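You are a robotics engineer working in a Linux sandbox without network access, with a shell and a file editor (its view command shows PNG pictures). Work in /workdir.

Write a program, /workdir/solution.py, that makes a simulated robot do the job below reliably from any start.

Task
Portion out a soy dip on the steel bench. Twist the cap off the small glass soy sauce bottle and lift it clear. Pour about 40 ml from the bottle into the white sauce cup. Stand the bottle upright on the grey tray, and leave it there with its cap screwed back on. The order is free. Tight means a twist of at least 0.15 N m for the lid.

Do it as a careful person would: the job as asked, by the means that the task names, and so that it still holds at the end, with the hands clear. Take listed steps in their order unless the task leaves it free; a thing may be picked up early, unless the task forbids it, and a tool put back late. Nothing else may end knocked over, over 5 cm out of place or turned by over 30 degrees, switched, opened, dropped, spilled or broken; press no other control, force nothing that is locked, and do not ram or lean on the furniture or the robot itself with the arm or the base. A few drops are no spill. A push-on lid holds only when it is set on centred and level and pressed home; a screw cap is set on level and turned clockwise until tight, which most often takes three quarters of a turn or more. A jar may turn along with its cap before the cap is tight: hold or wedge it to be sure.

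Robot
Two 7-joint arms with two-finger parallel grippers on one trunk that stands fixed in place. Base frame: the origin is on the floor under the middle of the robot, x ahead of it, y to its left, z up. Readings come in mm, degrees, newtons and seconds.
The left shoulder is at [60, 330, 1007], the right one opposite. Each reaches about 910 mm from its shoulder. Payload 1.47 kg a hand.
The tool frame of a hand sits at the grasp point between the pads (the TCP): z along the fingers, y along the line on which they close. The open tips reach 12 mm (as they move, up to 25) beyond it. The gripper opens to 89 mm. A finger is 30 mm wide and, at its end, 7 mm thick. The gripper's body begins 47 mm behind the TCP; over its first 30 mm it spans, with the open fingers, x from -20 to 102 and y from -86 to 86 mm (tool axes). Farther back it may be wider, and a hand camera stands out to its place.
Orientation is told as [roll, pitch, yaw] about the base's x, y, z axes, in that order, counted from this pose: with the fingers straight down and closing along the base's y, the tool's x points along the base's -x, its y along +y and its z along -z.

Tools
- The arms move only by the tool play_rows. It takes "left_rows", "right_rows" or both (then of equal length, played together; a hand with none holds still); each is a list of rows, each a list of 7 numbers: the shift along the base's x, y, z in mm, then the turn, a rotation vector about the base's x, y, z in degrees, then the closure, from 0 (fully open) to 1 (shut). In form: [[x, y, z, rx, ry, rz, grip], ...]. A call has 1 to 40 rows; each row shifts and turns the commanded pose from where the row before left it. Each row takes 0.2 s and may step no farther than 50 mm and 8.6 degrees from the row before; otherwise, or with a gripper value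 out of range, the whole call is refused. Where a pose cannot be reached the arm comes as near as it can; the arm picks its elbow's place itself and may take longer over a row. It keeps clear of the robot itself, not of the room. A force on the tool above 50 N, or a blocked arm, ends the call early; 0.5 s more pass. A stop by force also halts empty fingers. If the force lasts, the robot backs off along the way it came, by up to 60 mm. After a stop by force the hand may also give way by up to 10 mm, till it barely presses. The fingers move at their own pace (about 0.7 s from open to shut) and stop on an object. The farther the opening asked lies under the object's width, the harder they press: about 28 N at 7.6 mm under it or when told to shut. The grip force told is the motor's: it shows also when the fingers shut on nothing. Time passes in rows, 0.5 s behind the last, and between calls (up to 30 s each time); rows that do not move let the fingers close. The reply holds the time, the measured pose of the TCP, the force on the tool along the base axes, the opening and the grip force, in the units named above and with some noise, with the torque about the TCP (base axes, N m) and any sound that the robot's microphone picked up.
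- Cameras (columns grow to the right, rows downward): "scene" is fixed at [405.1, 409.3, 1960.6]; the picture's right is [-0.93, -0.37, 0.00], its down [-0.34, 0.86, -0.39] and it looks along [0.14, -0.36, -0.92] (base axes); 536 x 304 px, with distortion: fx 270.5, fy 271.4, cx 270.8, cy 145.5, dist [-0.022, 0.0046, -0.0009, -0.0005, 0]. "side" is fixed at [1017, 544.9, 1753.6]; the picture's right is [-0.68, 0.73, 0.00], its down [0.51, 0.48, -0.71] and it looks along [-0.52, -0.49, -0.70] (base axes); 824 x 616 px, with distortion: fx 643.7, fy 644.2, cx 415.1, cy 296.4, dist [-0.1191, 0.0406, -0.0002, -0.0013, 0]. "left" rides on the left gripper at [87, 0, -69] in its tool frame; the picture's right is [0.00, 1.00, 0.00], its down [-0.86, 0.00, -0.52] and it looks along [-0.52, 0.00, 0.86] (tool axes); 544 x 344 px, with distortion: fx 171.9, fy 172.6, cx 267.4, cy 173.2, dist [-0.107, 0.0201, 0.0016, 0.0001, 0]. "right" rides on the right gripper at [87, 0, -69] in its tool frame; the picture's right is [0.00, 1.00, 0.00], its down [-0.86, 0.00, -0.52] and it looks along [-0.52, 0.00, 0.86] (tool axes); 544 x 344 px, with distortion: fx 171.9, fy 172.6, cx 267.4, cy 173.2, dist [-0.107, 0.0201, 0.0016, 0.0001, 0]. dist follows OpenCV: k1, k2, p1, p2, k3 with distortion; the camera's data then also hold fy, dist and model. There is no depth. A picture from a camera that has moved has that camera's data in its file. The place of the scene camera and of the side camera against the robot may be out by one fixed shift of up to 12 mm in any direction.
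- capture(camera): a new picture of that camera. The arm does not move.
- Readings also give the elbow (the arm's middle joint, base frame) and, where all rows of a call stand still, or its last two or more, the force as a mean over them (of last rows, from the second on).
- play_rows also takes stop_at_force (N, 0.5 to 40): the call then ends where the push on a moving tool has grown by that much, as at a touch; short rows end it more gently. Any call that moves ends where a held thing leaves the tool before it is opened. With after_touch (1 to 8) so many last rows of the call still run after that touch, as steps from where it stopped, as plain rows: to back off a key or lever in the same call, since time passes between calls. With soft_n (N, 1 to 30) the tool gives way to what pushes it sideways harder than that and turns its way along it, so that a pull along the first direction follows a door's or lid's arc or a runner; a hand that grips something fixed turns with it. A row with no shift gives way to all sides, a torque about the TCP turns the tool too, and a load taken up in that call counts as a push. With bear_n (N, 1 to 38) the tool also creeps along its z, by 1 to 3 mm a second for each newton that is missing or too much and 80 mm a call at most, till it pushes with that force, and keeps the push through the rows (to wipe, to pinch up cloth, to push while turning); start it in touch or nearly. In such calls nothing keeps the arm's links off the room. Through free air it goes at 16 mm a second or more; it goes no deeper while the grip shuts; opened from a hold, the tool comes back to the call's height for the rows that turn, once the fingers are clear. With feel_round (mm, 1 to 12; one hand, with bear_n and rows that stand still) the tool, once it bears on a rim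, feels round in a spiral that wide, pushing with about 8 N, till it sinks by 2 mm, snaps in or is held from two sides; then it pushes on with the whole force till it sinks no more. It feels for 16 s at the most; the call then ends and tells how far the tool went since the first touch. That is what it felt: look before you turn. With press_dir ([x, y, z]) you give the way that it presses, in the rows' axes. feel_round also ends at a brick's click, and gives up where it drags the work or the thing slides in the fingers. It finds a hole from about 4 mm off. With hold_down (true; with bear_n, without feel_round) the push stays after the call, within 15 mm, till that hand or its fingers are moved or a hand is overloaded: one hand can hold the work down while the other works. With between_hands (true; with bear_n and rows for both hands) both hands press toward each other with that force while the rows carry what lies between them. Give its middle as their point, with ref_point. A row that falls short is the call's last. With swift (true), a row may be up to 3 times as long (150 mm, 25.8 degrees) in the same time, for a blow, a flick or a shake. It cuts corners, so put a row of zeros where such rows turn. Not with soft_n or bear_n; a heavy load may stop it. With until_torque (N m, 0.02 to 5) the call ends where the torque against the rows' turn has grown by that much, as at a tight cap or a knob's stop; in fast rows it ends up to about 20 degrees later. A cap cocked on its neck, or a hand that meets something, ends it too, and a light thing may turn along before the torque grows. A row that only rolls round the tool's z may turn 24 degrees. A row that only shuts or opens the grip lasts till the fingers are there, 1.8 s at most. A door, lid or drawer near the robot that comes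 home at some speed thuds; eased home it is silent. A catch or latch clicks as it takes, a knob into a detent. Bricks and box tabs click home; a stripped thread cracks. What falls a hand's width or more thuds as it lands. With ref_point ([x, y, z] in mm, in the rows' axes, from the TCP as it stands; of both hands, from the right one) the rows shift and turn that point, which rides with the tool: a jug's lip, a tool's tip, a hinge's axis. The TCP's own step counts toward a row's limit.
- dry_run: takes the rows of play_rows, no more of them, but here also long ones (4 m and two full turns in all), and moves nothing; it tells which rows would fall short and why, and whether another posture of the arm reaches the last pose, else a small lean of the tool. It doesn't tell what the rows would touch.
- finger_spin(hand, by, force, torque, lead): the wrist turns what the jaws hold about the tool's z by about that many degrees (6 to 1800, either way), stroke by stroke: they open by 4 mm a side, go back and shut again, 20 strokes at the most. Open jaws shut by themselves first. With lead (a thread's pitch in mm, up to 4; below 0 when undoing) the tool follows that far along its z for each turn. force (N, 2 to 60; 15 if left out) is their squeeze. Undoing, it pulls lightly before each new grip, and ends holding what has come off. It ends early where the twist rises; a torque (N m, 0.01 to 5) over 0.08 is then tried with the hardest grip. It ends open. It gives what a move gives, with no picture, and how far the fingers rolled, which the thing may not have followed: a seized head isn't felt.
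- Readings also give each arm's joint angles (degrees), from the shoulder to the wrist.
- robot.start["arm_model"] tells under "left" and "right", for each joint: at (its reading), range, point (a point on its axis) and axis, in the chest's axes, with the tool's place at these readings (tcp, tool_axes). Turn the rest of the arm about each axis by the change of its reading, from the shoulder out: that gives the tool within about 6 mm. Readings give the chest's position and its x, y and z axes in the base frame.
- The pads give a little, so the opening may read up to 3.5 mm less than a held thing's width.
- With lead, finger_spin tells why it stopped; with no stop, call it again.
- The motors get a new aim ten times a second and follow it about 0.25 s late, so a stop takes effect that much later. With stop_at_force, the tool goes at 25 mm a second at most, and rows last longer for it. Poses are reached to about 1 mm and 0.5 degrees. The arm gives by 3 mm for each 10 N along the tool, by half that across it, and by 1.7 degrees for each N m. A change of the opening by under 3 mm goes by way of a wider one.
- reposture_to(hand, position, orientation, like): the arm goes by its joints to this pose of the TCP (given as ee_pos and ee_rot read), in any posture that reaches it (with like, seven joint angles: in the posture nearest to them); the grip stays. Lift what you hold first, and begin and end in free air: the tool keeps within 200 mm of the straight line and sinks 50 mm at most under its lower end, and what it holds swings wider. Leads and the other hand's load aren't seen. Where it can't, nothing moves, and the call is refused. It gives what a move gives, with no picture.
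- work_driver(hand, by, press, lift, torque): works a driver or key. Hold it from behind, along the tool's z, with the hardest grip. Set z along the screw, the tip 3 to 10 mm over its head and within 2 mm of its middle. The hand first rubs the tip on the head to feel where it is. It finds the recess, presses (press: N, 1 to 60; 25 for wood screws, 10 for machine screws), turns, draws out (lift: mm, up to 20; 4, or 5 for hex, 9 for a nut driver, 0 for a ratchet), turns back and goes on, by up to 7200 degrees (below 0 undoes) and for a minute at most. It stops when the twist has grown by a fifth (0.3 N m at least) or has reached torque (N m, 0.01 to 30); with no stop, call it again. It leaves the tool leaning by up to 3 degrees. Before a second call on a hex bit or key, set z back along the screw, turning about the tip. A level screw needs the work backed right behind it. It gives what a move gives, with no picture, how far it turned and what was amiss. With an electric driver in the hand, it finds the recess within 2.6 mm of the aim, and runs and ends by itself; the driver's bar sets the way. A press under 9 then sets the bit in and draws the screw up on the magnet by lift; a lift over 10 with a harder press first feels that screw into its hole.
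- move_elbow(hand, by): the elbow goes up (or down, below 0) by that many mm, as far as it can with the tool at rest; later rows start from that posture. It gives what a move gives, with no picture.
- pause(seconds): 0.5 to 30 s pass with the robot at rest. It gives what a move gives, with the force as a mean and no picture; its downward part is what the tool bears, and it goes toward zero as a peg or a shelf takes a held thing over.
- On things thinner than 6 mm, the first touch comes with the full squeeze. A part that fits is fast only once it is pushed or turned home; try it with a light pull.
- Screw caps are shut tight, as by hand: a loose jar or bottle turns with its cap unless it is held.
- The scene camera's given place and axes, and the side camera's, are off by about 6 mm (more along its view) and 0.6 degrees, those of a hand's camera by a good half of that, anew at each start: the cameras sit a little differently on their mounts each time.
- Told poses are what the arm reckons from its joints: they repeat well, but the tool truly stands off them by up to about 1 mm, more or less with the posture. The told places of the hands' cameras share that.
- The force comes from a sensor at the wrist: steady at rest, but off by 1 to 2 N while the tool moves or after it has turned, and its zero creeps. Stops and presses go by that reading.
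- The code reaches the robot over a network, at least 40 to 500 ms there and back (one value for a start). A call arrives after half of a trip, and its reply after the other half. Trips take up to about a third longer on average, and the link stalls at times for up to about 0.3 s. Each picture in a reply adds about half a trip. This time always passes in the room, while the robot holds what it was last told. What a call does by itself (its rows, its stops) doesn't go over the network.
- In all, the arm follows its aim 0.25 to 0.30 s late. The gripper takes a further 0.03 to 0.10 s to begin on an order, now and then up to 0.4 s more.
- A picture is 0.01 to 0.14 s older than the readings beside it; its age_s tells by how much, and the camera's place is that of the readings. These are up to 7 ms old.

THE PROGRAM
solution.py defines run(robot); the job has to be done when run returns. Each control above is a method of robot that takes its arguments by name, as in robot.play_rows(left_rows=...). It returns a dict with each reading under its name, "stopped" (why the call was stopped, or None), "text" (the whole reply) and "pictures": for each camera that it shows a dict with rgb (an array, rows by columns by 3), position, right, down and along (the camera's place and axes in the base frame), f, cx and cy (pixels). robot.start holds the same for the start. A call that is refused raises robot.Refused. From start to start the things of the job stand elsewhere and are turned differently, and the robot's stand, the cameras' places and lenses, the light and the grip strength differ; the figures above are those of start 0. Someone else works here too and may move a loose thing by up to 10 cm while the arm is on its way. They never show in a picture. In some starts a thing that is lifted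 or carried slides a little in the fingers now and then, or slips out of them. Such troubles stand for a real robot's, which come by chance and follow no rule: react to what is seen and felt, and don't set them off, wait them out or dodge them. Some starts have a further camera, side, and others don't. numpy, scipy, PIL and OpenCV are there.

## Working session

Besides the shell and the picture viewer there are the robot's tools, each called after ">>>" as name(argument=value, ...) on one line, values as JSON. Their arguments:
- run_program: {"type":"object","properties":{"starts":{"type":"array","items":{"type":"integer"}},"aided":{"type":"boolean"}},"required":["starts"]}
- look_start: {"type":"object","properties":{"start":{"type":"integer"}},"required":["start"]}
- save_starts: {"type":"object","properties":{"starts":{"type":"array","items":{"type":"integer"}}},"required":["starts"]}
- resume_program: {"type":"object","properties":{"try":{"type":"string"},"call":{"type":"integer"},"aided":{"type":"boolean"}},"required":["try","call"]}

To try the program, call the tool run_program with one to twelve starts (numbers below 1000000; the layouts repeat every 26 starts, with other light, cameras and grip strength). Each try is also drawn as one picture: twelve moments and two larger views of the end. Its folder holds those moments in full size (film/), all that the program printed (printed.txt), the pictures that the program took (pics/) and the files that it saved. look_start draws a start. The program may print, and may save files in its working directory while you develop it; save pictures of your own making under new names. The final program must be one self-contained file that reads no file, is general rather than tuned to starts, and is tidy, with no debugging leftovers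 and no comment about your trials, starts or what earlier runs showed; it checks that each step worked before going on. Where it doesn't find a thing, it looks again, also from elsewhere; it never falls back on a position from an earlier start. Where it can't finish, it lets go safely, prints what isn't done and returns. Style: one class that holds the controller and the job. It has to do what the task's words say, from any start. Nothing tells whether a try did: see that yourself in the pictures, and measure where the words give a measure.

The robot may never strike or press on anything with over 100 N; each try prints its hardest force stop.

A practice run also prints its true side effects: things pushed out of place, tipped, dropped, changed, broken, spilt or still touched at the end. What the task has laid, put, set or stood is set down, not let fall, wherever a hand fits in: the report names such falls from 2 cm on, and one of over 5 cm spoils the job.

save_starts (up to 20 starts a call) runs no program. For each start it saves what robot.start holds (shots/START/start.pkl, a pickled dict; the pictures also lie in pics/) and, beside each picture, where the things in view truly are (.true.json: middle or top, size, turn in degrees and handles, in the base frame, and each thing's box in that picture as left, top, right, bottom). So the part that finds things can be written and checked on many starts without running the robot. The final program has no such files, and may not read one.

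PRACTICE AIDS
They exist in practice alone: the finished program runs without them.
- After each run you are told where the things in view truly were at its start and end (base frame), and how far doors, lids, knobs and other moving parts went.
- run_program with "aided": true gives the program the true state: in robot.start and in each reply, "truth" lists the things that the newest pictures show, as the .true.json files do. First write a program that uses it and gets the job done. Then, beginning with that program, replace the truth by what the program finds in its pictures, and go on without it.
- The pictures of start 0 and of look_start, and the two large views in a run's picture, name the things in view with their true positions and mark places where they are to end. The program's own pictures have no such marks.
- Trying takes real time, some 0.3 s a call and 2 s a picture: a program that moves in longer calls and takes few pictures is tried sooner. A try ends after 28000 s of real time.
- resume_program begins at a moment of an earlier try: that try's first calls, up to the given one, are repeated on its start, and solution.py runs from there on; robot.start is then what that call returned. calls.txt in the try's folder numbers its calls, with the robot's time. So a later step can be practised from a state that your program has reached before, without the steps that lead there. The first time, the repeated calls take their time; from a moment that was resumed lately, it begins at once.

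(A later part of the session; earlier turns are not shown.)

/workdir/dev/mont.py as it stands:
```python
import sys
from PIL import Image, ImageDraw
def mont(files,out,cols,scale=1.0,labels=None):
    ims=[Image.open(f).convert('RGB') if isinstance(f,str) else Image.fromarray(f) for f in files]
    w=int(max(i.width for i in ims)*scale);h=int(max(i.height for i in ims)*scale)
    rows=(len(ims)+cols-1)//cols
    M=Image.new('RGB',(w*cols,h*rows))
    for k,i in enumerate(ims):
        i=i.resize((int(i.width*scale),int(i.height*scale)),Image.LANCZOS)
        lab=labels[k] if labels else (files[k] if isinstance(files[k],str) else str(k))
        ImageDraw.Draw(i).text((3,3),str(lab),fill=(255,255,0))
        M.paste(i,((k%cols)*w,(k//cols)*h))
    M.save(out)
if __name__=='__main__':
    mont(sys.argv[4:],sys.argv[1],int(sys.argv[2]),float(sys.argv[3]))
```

```bash
cd /workdir && sed -n 420,780p dev/prog.py
```

```text
                                 [0, 0], [14, 1], 29, 3)
        return guess + offset @ ways if likeness > 0.5 else guess

    # The bottle

    def carrying(self, foot, yaw, turn=np.eye(3)):
        """Pose of the right hand that puts the bottle's foot here, upright but for the turn."""
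        axes = turn @ from_side(yaw, self.grip_pitch)
        pad = foot + turn @ (self.grip_height * UP - self.grip_ahead * heading(yaw))
        return pad - PAD_DEPTH * axes[:, 2], axes

    def carry(self, *poses, step=30.0, turn=7.0):
        """Take the bottle through the poses, checking the hold every few rows."""
        steps = self.plan("right", poses, step, turn)
        for part in np.array_split(steps, (len(steps) + 5) // 6):
            self.play("right", part)
            self.require(self.holds_bottle(), "the bottle slipped")

    def spot_yaw(self):
        return bearing(self.spot)[0] + 20

    def over_spot(self, height):
        return self.carrying(self.spot + height * UP, self.spot_yaw())

    def survey(self):
        """Bring the arms into their working postures and find the three things."""
        self.reposture("left", [450, 280, 1290], from_above(15), [8, 5, 0, 56, 0, 120, -157])
        self.reposture("right", [520, -180, 1240], from_side(45, 50), [18, -21, -7, 108, 22, 60, -40])
        views = self.first_views + [self.view("left"), self.view("right")]
        self.find_tray([views[0]] + views[-2:])
        self.bottle, self.cup = self.scan(views, CAPPED_BOTTLE), self.scan(views, CUP)

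    def approach_yaw(self):
        """The direction to take the bottle from that suits the arm."""
        direction, distance = bearing(self.bottle)
        return direction + np.interp(distance, [500, 800, 900], [52, 35, 18])

    def close_in(self, thing):
        """Bring the open hand up to the bottle by stages, looking at each; tell whether it got there."""
        stages = ((115, 235, 20), (115, 125, 15), (60, 103, 15))
        stage, yaw = 0, self.approach_yaw()
        for _ in range(10):
            back, height, pitch = stages[stage]
            self.move("right", (self.bottle - back * heading(yaw) + height * UP, from_side(yaw, pitch)))
            place = self.sight(thing, self.bottle)
            moved = place is None or np.linalg.norm(place - self.bottle) > (25 if stage else 50)
            if moved and stage:
                self.shift("right", (stages[0][1] - height) * UP - 20 * heading(yaw))
            if place is None:
                return False
            self.bottle = place
            stage, yaw = (0, self.approach_yaw()) if moved else (stage + 1, yaw)
            if stage == len(stages):
                self.grip_ahead, self.grip_height, self.grip_pitch = 0.0, 85.0, pitch
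                self.move("right", self.carrying(self.bottle, yaw), step=16)
                return True
        return False

    def take_bottle(self):
        thing = OPEN_BOTTLE if self.uncapped else CAPPED_BOTTLE
        ruled_out = []
        while not self.close_in(thing):
            ruled_out.append(self.bottle)
            self.require(len(ruled_out) < 4, "the bottle is not to be found")
            self.look_from_elsewhere(len(ruled_out))
            self.bottle = self.scan(self.all_views(), thing, ruled_out)
        self.grip("right", SHUT)
        self.require(self.holds_bottle(), "the fingers missed the bottle")

    def look_from_elsewhere(self, attempt):
        place = np.array([[600, -60, 1240], [600, -280, 1240], [520, -180, 1240]][attempt % 3], float)
        self.move("right", (place, from_side(bearing(place)[0] + 35, 45)))

    def lift_bottle(self):
        place, axes = self.aim["right"]
        self.carry((place + CARRY_HEIGHT * UP, axes), step=20)
        self.see_hold()

    def stand_bottle(self):
        """Carry the bottle to the tray and lower it until the tray bears it."""
        self.carry(self.over_spot(CARRY_HEIGHT))
        self.find_tray([self.view("left")])
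        self.see_hold()
        self.carry(self.over_spot(CARRY_HEIGHT), self.over_spot(25), step=20)
        for _ in range(3):
            gap = self.see_hold()[2] - TRAY_FLOOR
            self.probe("right", [(min(5 - gap, 0), 4), (-13, 1.2)], 2.5)
            self.require(self.holds_bottle(), "the bottle slipped")
            if self.weight(1) < 1.0:
                return
        raise RuntimeError("the tray does not take the bottle's weight")

    def steady_bottle(self):
        """Let the bottle stand level and take a fresh hold that leaves room for the other hand."""
        self.grip("right", ROUND_BOTTLE)
        self.bottle = self.see_hold() * [1, 1, 0] + TRAY_FLOOR * UP
        self.grip_ahead, self.grip_height, self.grip_pitch = 0.0, 79.0, 5.0
        self.move("right", self.carrying(self.bottle, self.spot_yaw()), step=10, turn=4)
        self.grip("right", SHUT)
        self.require(self.holds_bottle(), "the bottle did not stay standing")

    # The cap

    def take_cap(self, way):
        """Grip the cap, seen from two sides, with the wrist wound up to turn it that way.

        Tell how much higher it sits than a tight cap.
        """
        self.grip("left", ROUND_CAP)
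        place, axes = self.aim["left"]
        above = self.bottle + (CAP_HEIGHT + 52) * UP
        self.move("left", (np.r_[place[:2], max(place[2], above[2])], axes), (above, axes))
        self.twist(self.wrist_room(-way) + way * 90, 23)
        views = [self.view("left")]
        self.twist(-way * 90, 23)
        views.append(self.view("left"))
        foot = self.bottle + 7 * UP
        for sharp, span, steps in ((False, [10, 10, 10], 15), (True, [1.5, 1.5, 1.5], 5)):
            foot, rating = climb(lambda at: sum(rate_round(view, CAP, at, sharp) for view in views),
                                 foot, span, steps)
        self.require(rating > 0.6, "the cap is not to be seen on the bottle")
        raised = max(foot[2] - TRAY_FLOOR, 0.0)
        self.cap_seat = np.r_[foot[:2], TRAY_FLOOR + CAP_HEIGHT + 8.5]
        axes = self.aim["left"][1]
        self.move("left", (self.cap_seat + 36 * UP, axes), (self.cap_seat + raised * UP, axes), step=16)
        self.grip("left", SHUT)
        self.require(self.holds_cap(), "the fingers missed the cap")
        return raised

    def lift_cap(self):
        """Unscrew the gripped cap by a stroke and pull lightly; tell whether it came away."""
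        self.twist(min(self.wrist_room(1), 20), 6, THREAD_PITCH)
        self.twist(self.wrist_room(1), 20, THREAD_PITCH)
        if self.probe("left", [(5, 1.3), (15, 4)], 4):
            return False
        self.cap_axes = self.aim["left"][1]
        self.move("left", (self.cap_seat + HOVER * UP, self.cap_axes), step=8)
        self.play("left", [np.zeros(6)])
        self.neck_view, self.bottle_then = self.view("left"), self.bottle
        self.uncapped = self.holds_cap()
        return self.uncapped

    def uncap(self):
        for _ in range(4):
            self.take_cap(1)
            if self.lift_cap():
                self.clear_left()
                return
        raise RuntimeError("the cap does not come off")

    def set_cap_on(self):
        """Lower the cap over the neck; on the rim, press on it and feel round until it sinks."""
        seat = self.cap_seat + self.bottle - self.bottle_then
        for width in (5, 8, 11):
            seat = self.see_seat(seat)
            self.require(self.holds_cap(), "the cap slipped out")
            self.move("left", (seat + 30 * UP, self.cap_axes), step=10)
            self.probe("left", [(-10, 3.5), (-26, 1.6)], 3)
            for feel in ({}, {"feel_round": width}):
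                if self.pose("left")[0][2] > seat[2] + 7:
                    self.play("left", [np.zeros(6)] * 8, bear_n=6, **feel)
            if self.pose("left")[0][2] < seat[2] + 10:
                self.uncapped = False
                return
            self.shift("left", 20 * UP)
        raise RuntimeError("the cap does not go over the neck")

    def screw_down(self):
        """One clockwise stroke; tell whether the cap resisted with a lasting twist."""
        if not self.twist(-225, 16, THREAD_PITCH, until_torque=0.2):
            if not self.twist(self.wrist_room(-1) + 20, 6, THREAD_PITCH, until_torque=0.18):
                return False
        torques = []
        while len(torques) < 8 and max(torques, default=0) < 0.33:
            self.twist(-3, 6)
            torques.append(self.now["left_wrist_torque"][2])
        return self.holds_cap() and min(torques[-2:]) > 0.17

    def recap(self):
        """Screw the cap on; one that rests on the rim or binds early comes off for a new start."""
        for _ in range(5):
            if self.uncapped:
                self.set_cap_on()
                self.screwed = 0.0
            if self.take_cap(-1) < 8:
                tight = self.screw_down()
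                self.screwed += self.wrist_room(1)
                self.recapped = tight and self.screwed > 180
                if self.recapped:
                    return
                if not tight:
                    continue
            self.lift_cap()
        raise RuntimeError("the cap does not get tight")

    # Pouring

    def pouring(self, tilt):
        """Pose of the right hand with the bottle tilted this far, its mouth over the cup."""
        yaw = bearing(self.cup)[0] + np.interp(tilt, [0, 35], [40, 60])
        turn = rotation(heading(yaw), tilt)
        sin, cos = np.sin(np.radians(tilt)), np.cos(np.radians(tilt))
        under_foot = np.interp(tilt, [35, 65], [CARRY_HEIGHT, 30])
        height = max(80.0, under_foot + MOUTH_HEIGHT * cos + BODY_RADIUS * sin)
        mouth = self.cup + np.interp(tilt, [0, 75], [30, 8]) * heading(yaw + 90) + height * UP
        spin = rotation(UP, np.interp(tilt, [0, 60], [0, -25]))
        return self.carrying(mouth - MOUTH_HEIGHT * turn[:, 2], yaw, turn @ spin)

    def tip(self, tilt, turn=7.0):
        tilts = np.linspace(self.tilt, tilt, int(abs(tilt - self.tilt) / 12) + 2)[1:]
        self.tilt = tilt
        self.move("right", *[self.pouring(angle) for angle in tilts], step=25, turn=turn)

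    def aim_at_cup(self):
        """Bring the mouth over the cup, tilted just short of pouring, wherever the cup now is."""
        self.carry(self.pouring(0))
        ruled_out = []
        for _ in range(8):
            self.tip(35)
            self.require(self.holds_bottle(), "the bottle slipped")
            place = self.sight(CUP, self.cup)
            if place is None:
                ruled_out.append(self.cup)
                self.shift("right", 70 * UP - 70 * self.aim["right"][1][:, 2])
                place = self.scan(self.all_views(), CUP, ruled_out)
            near, self.cup = np.linalg.norm(place - self.cup) < 25, place
            if near:
                self.see_hold()
                self.tip(35)
                self.tip(64)
                self.see_hold()
                place = self.sight(CUP, self.cup)
                if place is not None and np.linalg.norm(place - self.cup) < 8:
                    return
        raise RuntimeError("the cup is not to be found")

    def gauge(self, readings):
        """Note how much has left the bottle, by its weight."""
        weight = self.weight(readings)
        self.require(self.holds_bottle(), "the bottle slipped")
        self.poured = (self.full_weight - weight) / NEWTONS_PER_ML

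    def pour(self):
        """Tilt by ever smaller steps, weighing after each, until the portion is out."""
        self.aim_at_cup()
        self.full_weight = self.full_weight or self.weight(12)
        self.tip(72, 4)
        wanted, step = PORTION_ML - AFTER_FLOW_ML, 6.0
        while self.poured < wanted - 3:
            self.require(self.tilt < 105, "the bottle gives no more")
            self.tip(self.tilt + step, 1.6)
            self.gauge(3)
            if 10 < self.poured < wanted:
                self.gauge(6)
            step = np.clip(0.75 * (wanted - self.poured) / ML_PER_DEGREE, 0.25, 2.5)
        self.portioned = True
        self.tip(self.tilt - 12, 5)
        self.tip(35)
        self.gauge(6)
        self.see_hold()
        self.tip(0)

    # The job

    def clear_left(self):
        """Take the left hand up and away; it lets go of the cap only if that is on the bottle."""
        place, axes = self.aim["left"]
        if self.cap_seat is None:
            return
        if not self.uncapped:
            self.grip("left", ROUND_CAP)
        self.shift("left", max(self.cap_seat[2] + HOVER - place[2], 0) * UP, step=20)
        self.move("left", (self.cap_seat + [-40, 120, 60], axes), step=30)

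    def clear_right(self):
        """Set the bottle down if the hand still bears it, let go and back away."""
        if self.closure["right"] == SHUT and self.now["right_width"] > 15:
            self.put_down()
        self.tilt = 0.0
        self.grip("right", OPEN)
        place, axes = self.aim["right"]
        if place[2] < BENCH + 230:
            self.shift("right", -80 * axes[:, 2] * [1, 1, 0] + 25 * UP, step=25)
            self.shift("right", max(BENCH + 210 - place[2], 0) * UP)

    def put_down(self):
        """Stand a bottle that is badly held on the nearest free, level ground."""
        if self.now["right_width"] < 39:
            self.grip_height = np.interp(self.now["right_width"], [24, 39], [150, 120])
        if self.tilt:
            self.tip(0)
        if self.weight(1) > 1.0:
            if not self.is_free(self.pose("right")[0]):
                self.shift("right", (self.over_spot(CARRY_HEIGHT)[0] - self.aim["right"][0]) * UP, step=15)
                self.move("right", self.over_spot(CARRY_HEIGHT), self.over_spot(40), step=20)
            self.probe("right", [(BENCH + 65 - self.aim["right"][0][2], 1.6)], 1.5)
        place, axes = self.pose("right")
        pad = place + PAD_DEPTH * axes[:, 2]
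        self.bottle = np.r_[pad[:2], TRAY_FLOOR if self.beyond_tray(pad) < 0 else BENCH]

    def beyond_tray(self, place):
        """How far a place lies outside the tray's rim; negative inside it."""
        return max(np.abs((place[:2] - self.tray[:2]) @ rotation(UP, self.tray[2])[:2, :2]) - TRAY_HALF)

    def is_free(self, place):
        """Whether the bottle is known to have room to stand here."""
        return self.beyond_tray(place) < -40 or np.linalg.norm((place - self.bottle)[:2]) < 15

    def withdraw(self):
        """Let go of the bottle and see that it stands with its cap on."""
        self.clear_left()
        self.grip("right", OPEN)
        back = -self.aim["right"][1][:, 2]
        self.shift("right", 75 * back + 15 * UP, step=25)
        place = self.sight(CAPPED_BOTTLE, self.bottle)
        self.require(place is not None and self.beyond_tray(place) < -BODY_RADIUS,
                     "the bottle is not standing on the tray")
        self.shift("right", 40 * back + 140 * UP)

    def work(self):
        """Do what is left of the job."""
        if self.cup is None:
            self.survey()
        self.take_bottle()
        if np.linalg.norm(self.bottle - self.spot) > 15:
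            self.lift_bottle()
            self.stand_bottle()
        self.steady_bottle()
        if not self.portioned:
            if not self.uncapped:
                self.uncap()
            self.lift_bottle()
            self.pour()
            self.stand_bottle()
            self.steady_bottle()
        if not self.recapped:
            self.recap()
        self.withdraw()

    def run(self):
        for _ in range(6):
            try:
                self.work()
                print(f"Done: about {self.poured:.0f} ml poured; the bottle stands capped on the tray.")
                return
            except (RuntimeError, self.robot.Refused) as trouble:
                print(f"Trouble: {trouble}.")
            for clear in (self.clear_left, self.clear_right):
                try:
                    clear()
                except (RuntimeError, self.robot.Refused) as trouble:
                    print(f"Trouble while letting go: {trouble}.")
        left = [step for step, done in (("pouring the portion", self.portioned),
                                        ("screwing the cap back on", self.recapped)) if not done]
        print("Not done: " + ", ".join(left + ["leaving the bottle upright on the tray"]) + ".")


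def run(robot):
    SoyDip(robot).run()
```

```bash
cd /workdir && cat dev/wrap.py dev/inject.py dev/faults.py dev/lg.sh dev/mk.sh dev/ed.py
```

```text
# ---- dev wrapper
import time as _t, traceback as _tb
np.set_printoptions(precision=1,suppress=True,linewidth=200)
class Spy:
    def __init__(s,r):
        s.r=r;s.start=r.start;s.Refused=r.Refused;s.th={};s.log=open('log.txt','w');s.n=0;s.note(r.start);s.last=r.start
    def note(s,r):
        for t in r.get('truth') or []:
            if isinstance(t,dict): s.th[t['name']]=t
    def w(s,*a): print(*a,file=s.log,flush=True)
    def tr(s):
        return ' '.join(f"{n[:3]}{t['centre']}y{t['yaw']:.0f}t{t['tilt']}" for n,t in s.th.items() if n in('soy sauce bottle','lid','sauce cup')).replace('.0','')
    def __getattr__(s,name):
        f=getattr(s.r,name)
        def g(**k):
            r=f(**k);s.note(r);s.n+=1
            if name=='capture': s.w(f'#{s.n} cap',k['camera']);return r
            s.last=r;h=k.get('hand') or ('left' if 'left_rows' in k else 'right')
            ex=[l.replace('stopped in row','STOP').replace('the force on the tool changed by as much as was asked','FORCE').split('; the commanded')[0][:150] for l in r['text'].split('\n') if not l.startswith(('left_','right_','chest','time_s','right joints','left joints'))]
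            o={a:b for a,b in k.items() if not isinstance(b,list)}
            s.w(f'#{s.n}',r['time_s'],h[0],name[:4],len(k.get(h+'_rows',[])),o or '',r[h+'_ee_pos'],'q',np.int32(r[h+'_joint angles']),'F',r.get(h+'_mean force',r[h+'_ft_force']),'Tz',r[h+'_wrist_torque'][2],'w',r['left_width'],r['right_width'],r[h+'_finger_force'],s.tr(),ex or '')
            return r
        return g
_climb=climb
def climb(*a,**k):
    b,r=_climb(*a,**k);SPY.w('      climb',b,'%.2f'%r);return b,r
def run(robot):
    global SPY
    SPY=Spy(robot)
    def wrap(n):
        f=getattr(SoyDip,n)
        def g(s,*a,**k):
            t=_t.process_time()
            r=f(s,*a,**k)
            SPY.w('  <',n,r,'cpu %.1f'%(_t.process_time()-t),{'see_hold':np.array([s.grip_ahead or 0,s.grip_height or 0,s.grip_pitch or 0]),'gauge':np.array([s.tilt,s.poured]),'find_tray':(s.tray,s.spot),'take_cap':s.cap_seat}.get(n,''));return r
        setattr(SoyDip,n,g)
    for n in 'scan sight find_tray see_hold take_bottle stand_bottle steady_bottle take_cap lift_cap set_cap_on screw_down uncap recap gauge aim_at_cup pour withdraw clear_right put_down fetch_cap'.split():
        if hasattr(SoyDip,n): wrap(n)
    if 'inject' in globals(): inject(SPY)
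    try: SoyDip(SPY).run()
    except Exception: print(_tb.format_exc()[-600:])


def inject(spy):
    key=tuple(int(v) for v in spy.th['soy sauce bottle']['centre'][:2]) if 'soy sauce bottle' in spy.th else None
    LAY={(558,-10):1,(795,-56):2,(736,25):3,(652,14):4,(807,118):5,(612,-172):6,(786,-91):7,(727,-14):8,(797,-4):9,(571,27):10,(770,-114):11,(677,-83):12,(565,25):13,(775,-42):14,(579,-127):15,(747,-45):16,(577,-74):17,(744,-222):18,(604,-15):19,(546,-194):20,(572,-25):21,(571,33):22,(803,-203):23,(722,56):24}
    def once(name,n,fn,after=False):
        f=getattr(SoyDip,name);c=[0]
        def g(s,*a,**k):
            c[0]+=1
            if c[0]==n and not after:
                spy.w('  INJECT',name);return fn(s,f,*a,**k)
            hit=c[0]==n;r=f(s,*a,**k)
            if hit: spy.w('  INJECT after',name);fn(s)
            return r
        setattr(SoyDip,name,g)
    def raw(s,hand,rows):
        s.now=spy.play_rows(**{hand+'_rows':[[float(x) for x in r] for r in rows]});s.aim[hand]=s.pose(hand)
    def lift_slip(s,f):
        raw(s,'right',[[0,0,14,0,0,0,g] for g in (1,1,.4,1,1)]+[[0]*6+[1]]*2);s.require(s.holds_bottle(),'the bottle slipped')
    def drop(s,f,*a,**k):
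        st=s.plan('right',a,30.,7.);s.play('right',st[:max(1,int(len(st)*FR))])
        raw(s,'right',[list(st[0])+[g] for g in (.4,1,1,1)]);s.require(s.holds_bottle(),'the bottle slipped')
    def cap_slip(h):
        def fn(s,f):
            s.twist(20,6,3.7);s.twist(s.wrist_room(1),20,3.7);s.shift('left',h*UP,step=5)
            raw(s,'left',[[0,0,2,0,0,0,g] for g in (.6,.6,.6)]);s.shift('left',max(33-h,1)*UP);s.grip('left',SHUT);return False
        return fn
    def nudge(what,by):
        def fn(s): setattr(s,what,getattr(s,what)+np.array(by,float))
        return fn
    for t in FAULTS.get(LAY.get(key),[]):
        print('fault',t)
        if t[0]=='lift': once('lift_bottle',t[1],lift_slip)
        if t[0]=='drop': FR=t[2];once('carry',t[1],drop)
        if t[0]=='cap': once('lift_cap',t[2],cap_slip(t[1]))
        if t[0]=='nudge': once(t[1],t[2],nudge(t[3],t[4]),True)
        if t[0]=='captilt':
            once('uncap',1,lambda s,t=t:(setattr(s,'cap_axes',rotation(s.cap_axes[:,1],t[1])@s.cap_axes)),True)
        if t[0]=='seat': once('see_seat',1,lambda s,f,g,t=t:f(s,g)+np.array(t[1],float))
FAULTS={1:[('lift',1),('cap',16,1)],2:[('lift',2),('seat',[3,3,-3])],3:[('cap',24,1),('nudge','survey',1,'cup',[70,70,0])],4:[('cap',34,1),('nudge','survey',1,'cup',[-70,70,0])],
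6:[('nudge','survey',1,'bottle',[70,70,0]),('captilt',5)],8:[('nudge','survey',1,'bottle',[-70,-70,0]),('nudge','survey',1,'cup',[70,-70,0]),('seat',[-4,0,4])],
10:[('drop',2,.3)],12:[('drop',6,.15)],17:[('nudge','survey',1,'tray',[0,-90,0]),('nudge','survey',1,'spot',[0,-90,0]),('nudge','survey',1,'cup',[-70,-70,0]),('captilt',-8)],19:[('cap',20,1),('cap',28,2),('cap',45,3)]}
#!/bin/sh
# lg.sh run first last : compact log lines
awk -v a=$2 -v b=$3 '/^#/{n=substr($1,2)+0} n>=a&&n<=b' /workdir/runs/$1/log.txt | grep -v "climb\| cap [lrs]\|< tip\|paus" | sed -E "s/\{'stop_at_force': ([0-9.]+)\}/S\1/; s/ +/ /g; s/cpu [0-9.]+//; s/, /,/g; s/play //" | if [ -z "$4" ]; then sed -E 's/q \[[^]]*\]//; s/sau\[[^ ]*//'; else cat; fi
#!/bin/sh
cd /workdir; cat dev/prog.py dev/wrap.py > solution.py; python3 -c "import solution"
import re
P='/workdir/dev/prog.py'
def rep(a,b,n=1):
    s=open(P).read();assert s.count(a)==n,(s.count(a),a);open(P,'w').write(s.replace(a,b))
def repfn(name,new):
    s=open(P).read();i=s.index('    def '+name+'(')
    m=re.search(r'\n\n    (def|#|@)|\n\n\ndef ',s[i:]);open(P,'w').write(s[:i]+new.strip('\n')+s[i+m.start():])
```

```bash
cd /workdir && cat runs/018_start29/printed.txt | head -20; grep -n "INJECT\|< scan\|< sight\|< uncap" runs/018_start29/log.txt | head -40; ls runs/018_start29 runs/018_start29/pics | head -80
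```

```text
fault ('cap', 24, 1)
fault ('nudge', 'survey', 1, 'cup', [70, 70, 0])
Trouble: the right hand did not get there (None).
Trouble while letting go: the right hand did not get there (None).
Trouble: the right hand did not get there (stopped in row 3 (right hand): the arm was blocked; the commanded pose is now the measured one).
Trouble while letting go: the right hand did not get there (stopped in row 3 (right hand): the arm was blocked (forearm on something outside); the commanded pose is now the measured one).
Trouble: the right hand did not get there (stopped in row 1 (right hand): the arm was blocked (forearm on something outside); the commanded pose is now the measured one).
Trouble while letting go: the right hand did not get there (stopped in row 2 (right hand): the arm was blocked (forearm on something outside); the commanded pose is now the measured one).
Trouble: the right hand did not get there (stopped in row 2 (right hand): the arm was blocked; the commanded pose is now the measured one).
Trouble while letting go: the right hand did not get there (stopped in row 2 (right hand): the arm was blocked (forearm on something outside); the commanded pose is now the measured one).
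Trouble: the right hand did not get there (stopped in row 2 (right hand): the arm was blocked (forearm on something outside); the commanded pose is now the measured one).
Trouble while letting go: the right hand did not get there (stopped in row 3 (right hand): the arm was blocked (forearm on something outside); the commanded pose is now the measured one).
Trouble: the right hand did not get there (stopped in row 2 (right hand): the arm was blocked (forearm on something outside); the commanded pose is now the measured one).
Trouble while letting go: the right hand did not get there (stopped in row 2 (right hand): the arm was blocked (forearm on something outside); the commanded pose is now the measured one).
Not done: pouring the portion, screwing the cap back on, leaving the bottle upright on the tray.
10:  < scan [732.  23. 940.] cpu 0.6 
11:  < scan [ 760. -152.  940.] cpu 0.4 
12:  INJECT after survey
17:  < sight [733.8  24.4 940. ] cpu 0.0 
22:  < sight [734.6  24.3 940. ] cpu 0.0 
27:  < sight [735.4  26.3 940. ] cpu 0.0 
64:  INJECT lift_cap
91:  < uncap None cpu 0.3 
103:  < sight [964.7 -68.7 940. ] cpu 0.1 
113:  < sight [576.1 201.2 944. ] cpu 0.1 
119:  < sight [558.3  90.1 944. ] cpu 0.1 
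125:  < sight [575.7  75.4 944. ] cpu 0.1 
131:  < sight [563.8 -33.4 944. ] cpu 0.1 
138:  < sight [ 528.3 -131.1  944. ] cpu 0.1 
144:  < sight [ 492.3 -238.9  944. ] cpu 0.1 
150:  < sight [ 433.3 -322.1  944. ] cpu 0.1 
156:  < sight [ 360.  -398.6  944. ] cpu 0.1 
162:  < sight [ 273.4 -463.5  944. ] cpu 0.1 
168:  < sight [ 168.4 -495.5  944. ] cpu 0.1 
174:  < scan [494. 331. 940.] cpu 0.3 
180:  < sight [481.9 242.5 940. ] cpu 0.1 
186:  < sight [473.7 154.8 940. ] cpu 0.1 
192:  < sight [467.3  65.6 940. ] cpu 0.1 
198:  < sight [463.1 -32.4 940. ] cpu 0.1 
204:  < sight [419.4 -29.3 940. ] cpu 0.1 
209:  < sight None cpu 0.1 
216:  < scan [494. 338. 940.] cpu 0.3 
222:  < sight [482.7 248.3 940. ] cpu 0.1 
228:  < sight [475.3 158.3 940. ] cpu 0.1 
234:  < sight [461.3  85.4 940. ] cpu 0.1 
240:  < sight [459.  -11.3 940. ] cpu 0.1 
246:  < sight [424.9  -5.6 940. ] cpu 0.1 
252:  < sight [ 423.6 -100.7  940. ] cpu 0.1 
259:  < sight [379.2 -98.2 940. ] cpu 0.1 
264:  < sight None cpu 0.1 
271:  < scan [564. 142. 940.] cpu 0.3 
277:  < sight [556.2  36.8 940. ] cpu 0.1 
283:  < sight [554.  -58.1 940. ] cpu 0.1 
289:  < sight [577.  -79.8 940. ] cpu 0.1 
295:  < sight [ 554.3 -178.9  940. ] cpu 0.1 
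runs/018_start29:
calls.txt
film
film.png
log.txt
pics
printed.txt
solution.py

runs/018_start29/pics:
000_left.json
000_left.png
000_right.json
000_right.png
000_scene.json
000_scene.png
000_side.json
000_side.png
004_left.json
004_left.png
005_right.json
005_right.png
007_right.json
007_right.png
010_right.json
010_right.png
012_right.json
012_right.png
017_right.json
017_right.png
021_left.json
021_left.png
022_right.json
022_right.png
024_right.json
024_right.png
029_right.json
029_right.png
037_left.json
037_left.png
039_left.json
039_left.png
055_left.json
055_left.png
057_left.json
057_left.png
067_left.json
067_left.png
072_right.json
072_right.png
078_right.json
078_right.png
086_right.json
086_right.png
088_right.json
088_right.png
090_right.json
090_right.png
093_right.json
093_right.png
096_right.json
096_right.png
098_right.json
098_right.png
101_right.json
101_right.png
103_right.json
103_right.png
105_right.json
105_right.png
107_right.json
107_right.png
110_scene.json
110_scene.png
111_right.json
111_right.png
112_left.json
112_left.png
113_side.json
113_side.png
```

```bash
cd /workdir && sed -n 92,135p runs/018_start29/log.txt | cut -c1-260; python3 dev/mont.py v/a.png 3 1 runs/018_start29/pics/{078,086,088,090,093,096}_right.png 2>&1 | tail -1
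```

```text
#57 79.9 r play 4  [608.1, 293.1, 1093.5] q [  46   41    0   67  118   25 -123] F [0.3, -0.1, -2.7] Tz 0.06 w 27.2 44.4 28.2 soy[610, 297, 1106]y146t0 sau[767, -148, 964]y-8t0 lid[568, 417, 1181]y116t0 
#58 cap right
  < see_hold [ 609.9  298.8 1014.6] cpu 0.1 [ 2.5 77.2  5. ]
#59 82.1 r play 5  [676.9, 163.3, 1091.1] q [  34   32   -2   81  117   36 -124] F [0.5, 0.2, -2.3] Tz 0.04 w 27.2 44.4 27.6 soy[679, 167, 1104]y142t0 sau[767, -148, 964]y-8t0 lid[568, 417, 1181]y116t0 
#60 84.0 r play 5  [745.8, 33.3, 1088.9] q [  23   32   -6   83  111   46 -120] F [0.2, -0.2, -2.1] Tz 0.04 w 27.2 44.4 28.0 soy[748, 37, 1102]y139t0 sau[767, -148, 964]y-8t0 lid[568, 417, 1181]y116t0 
#61 85.5 r play 4  [800.9, -70.9, 1087.2] q [  15   36   -9   77  107   53 -115] F [-0.3, 0.4, -2.5] Tz -0.05 w 27.2 44.4 28.1 soy[804, -68, 1100]y135t0 sau[767, -148, 964]y-8t0 lid[568, 417, 1181]y116t0 
#62 87.4 r play 6  [748.4, -71.6, 1088.5] q [ 13  31  -9  82  92  62 -75] F [-0.1, -0.2, -2.0] Tz 0.01 w 27.2 44.4 27.6 soy[758, -69, 1098]y136t35 sau[767, -148, 964]y-8t0 lid[568, 417, 1181]y116t0 
#63 cap right
      climb [819.8 -92.2 940. ] 0.41
      climb [963.4 -68.9 940. ] 0.63
      climb [964.7 -68.7 940. ] 0.64
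  < sight [964.7 -68.7 940. ] cpu 0.1 
#64 89.6 r play 6  [855.3, -58.6, 1088.1] q [  8  68 -10  23  86  62 -50] F [0.6, -0.1, -1.7] Tz 0.09 w 27.2 44.0 27.6 soy[863, -56, 1096]y132t35 sau[767, -148, 964]y-8t0 lid[568, 417, 1181]y116t0 ['right hand out of reach, approached as far as the arm can: ro
#65 90.5 l play 1  [568.7, 417.1, 1198.6] q [ 19  20 -44  56  15 108 143] F [0.08, 0.12, 0.09] Tz 0.01 w 27.2 44.0 27.7 soy[863, -56, 1096]y132t35 sau[767, -148, 964]y-8t0 lid[568, 417, 1181]y116t0 
#66 91.4 l play 1  [568.7, 417.1, 1198.6] q [ 19  20 -44  56  15 108 143] F [0.1, 0.16, 0.03] Tz 0.01 w 27.2 44.0 27.9 soy[863, -56, 1095]y132t35 sau[767, -148, 964]y-8t0 lid[568, 417, 1181]y116t0 
#67 92.3 r play 6  [855.3, -58.5, 1087.6] q [  8  69 -10  22  86  63 -50] F [0.1, 0.1, -2.3] Tz 0.01 w 27.2 44.0 27.4 soy[863, -56, 1096]y132t35 sau[767, -148, 964]y-8t0 lid[568, 417, 1181]y116t0 ['right hand out of reach, approached as far as the arm can: row
#68 95.3 r play 10  [584.9, 185.9, 1178.8] q [ 41  20  -5  82  76  40 -87] F [0.2, -0.3, -2.2] Tz 0.03 w 27.2 44.0 27.9 soy[587, 193, 1186]y153t9 sau[767, -148, 964]y-8t0 lid[568, 417, 1181]y116t0 
#69 cap right
      climb [626.3 281.1 944. ] 0.40
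      climb [575.5 201.  944. ] 0.55
      climb [576.1 201.2 944. ] 0.59
  < sight [576.1 201.2 944. ] cpu 0.1 
#70 97.2 r play 3  [565.0, 87.3, 1178.7] q [ 32   9  -7  95  77  56 -96] F [0.1, 0.2, -2.2] Tz 0.01 w 27.2 44.0 27.0 soy[566, 94, 1186]y160t9 sau[767, -148, 964]y-8t0 lid[568, 417, 1181]y116t0 
#71 cap right
      climb [597.2 184.3 944. ] 0.09
      climb [558.6  87.3 944. ] 0.60
      climb [558.3  90.1 944. ] 0.69
  < sight [558.3  90.1 944. ] cpu 0.1 
#72 99.0 r play 3  [545.9, -24.7, 1179.1] q [  25   -1  -12  108   74   66 -100] F [0.6, 0.2, -2.2] Tz 0.04 w 27.2 44.0 27.0 soy[547, -17, 1187]y159t9 sau[767, -148, 964]y-8t0 lid[568, 417, 1181]y116t0 
#73 cap right
      climb [577.5  75.2 944. ] 0.65
      climb [576.8  74.5 944. ] 0.65
      climb [575.7  75.4 944. ] 0.79
  < sight [575.7  75.4 944. ] cpu 0.1 
#74 100.6 r play 3  [563.5, -38.6, 1069.1] q [  22    7  -13  115   86   69 -120] F [0.3, 0.1, -1.9] Tz 0.04 w 27.2 44.0 27.6 soy[565, -32, 1077]y158t4 sau[767, -148, 964]y-8t0 lid[568, 417, 1181]y116t0 
#75 cap right
      climb [557.1  71.2 944. ] 0.35
      climb [563.7 -33.8 944. ] 0.73
      climb [563.8 -33.4 944. ] 0.84
  < sight [563.8 -33.4 944. ] cpu 0.1 
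#76 102.2 r play 3  [560.4, -58.5, 1178.1] q [  21    0  -14  108   79   72 -105] F [0.0, 0.6, -2.2] Tz 0.01 w 27.2 44.0 27.7 soy[561, -52, 1186]y159t5 sau[767, -148, 964]y-8t0 lid[568, 417, 1181]y116t0 
#77 103.5 r play 3  [538.5, -145.0, 1178.3] q [  21   -9  -22  115   70   72 -102] F [-0.1, 0.1, -1.9] Tz -0.02 w 27.2 44.0 27.4 soy[540, -138, 1186]y153t9 sau[767, -148, 964]y-8t0 lid[568, 417, 1181]y116t0 
#78 cap right
      climb [582.  -54.3 944. ] 0.59
```

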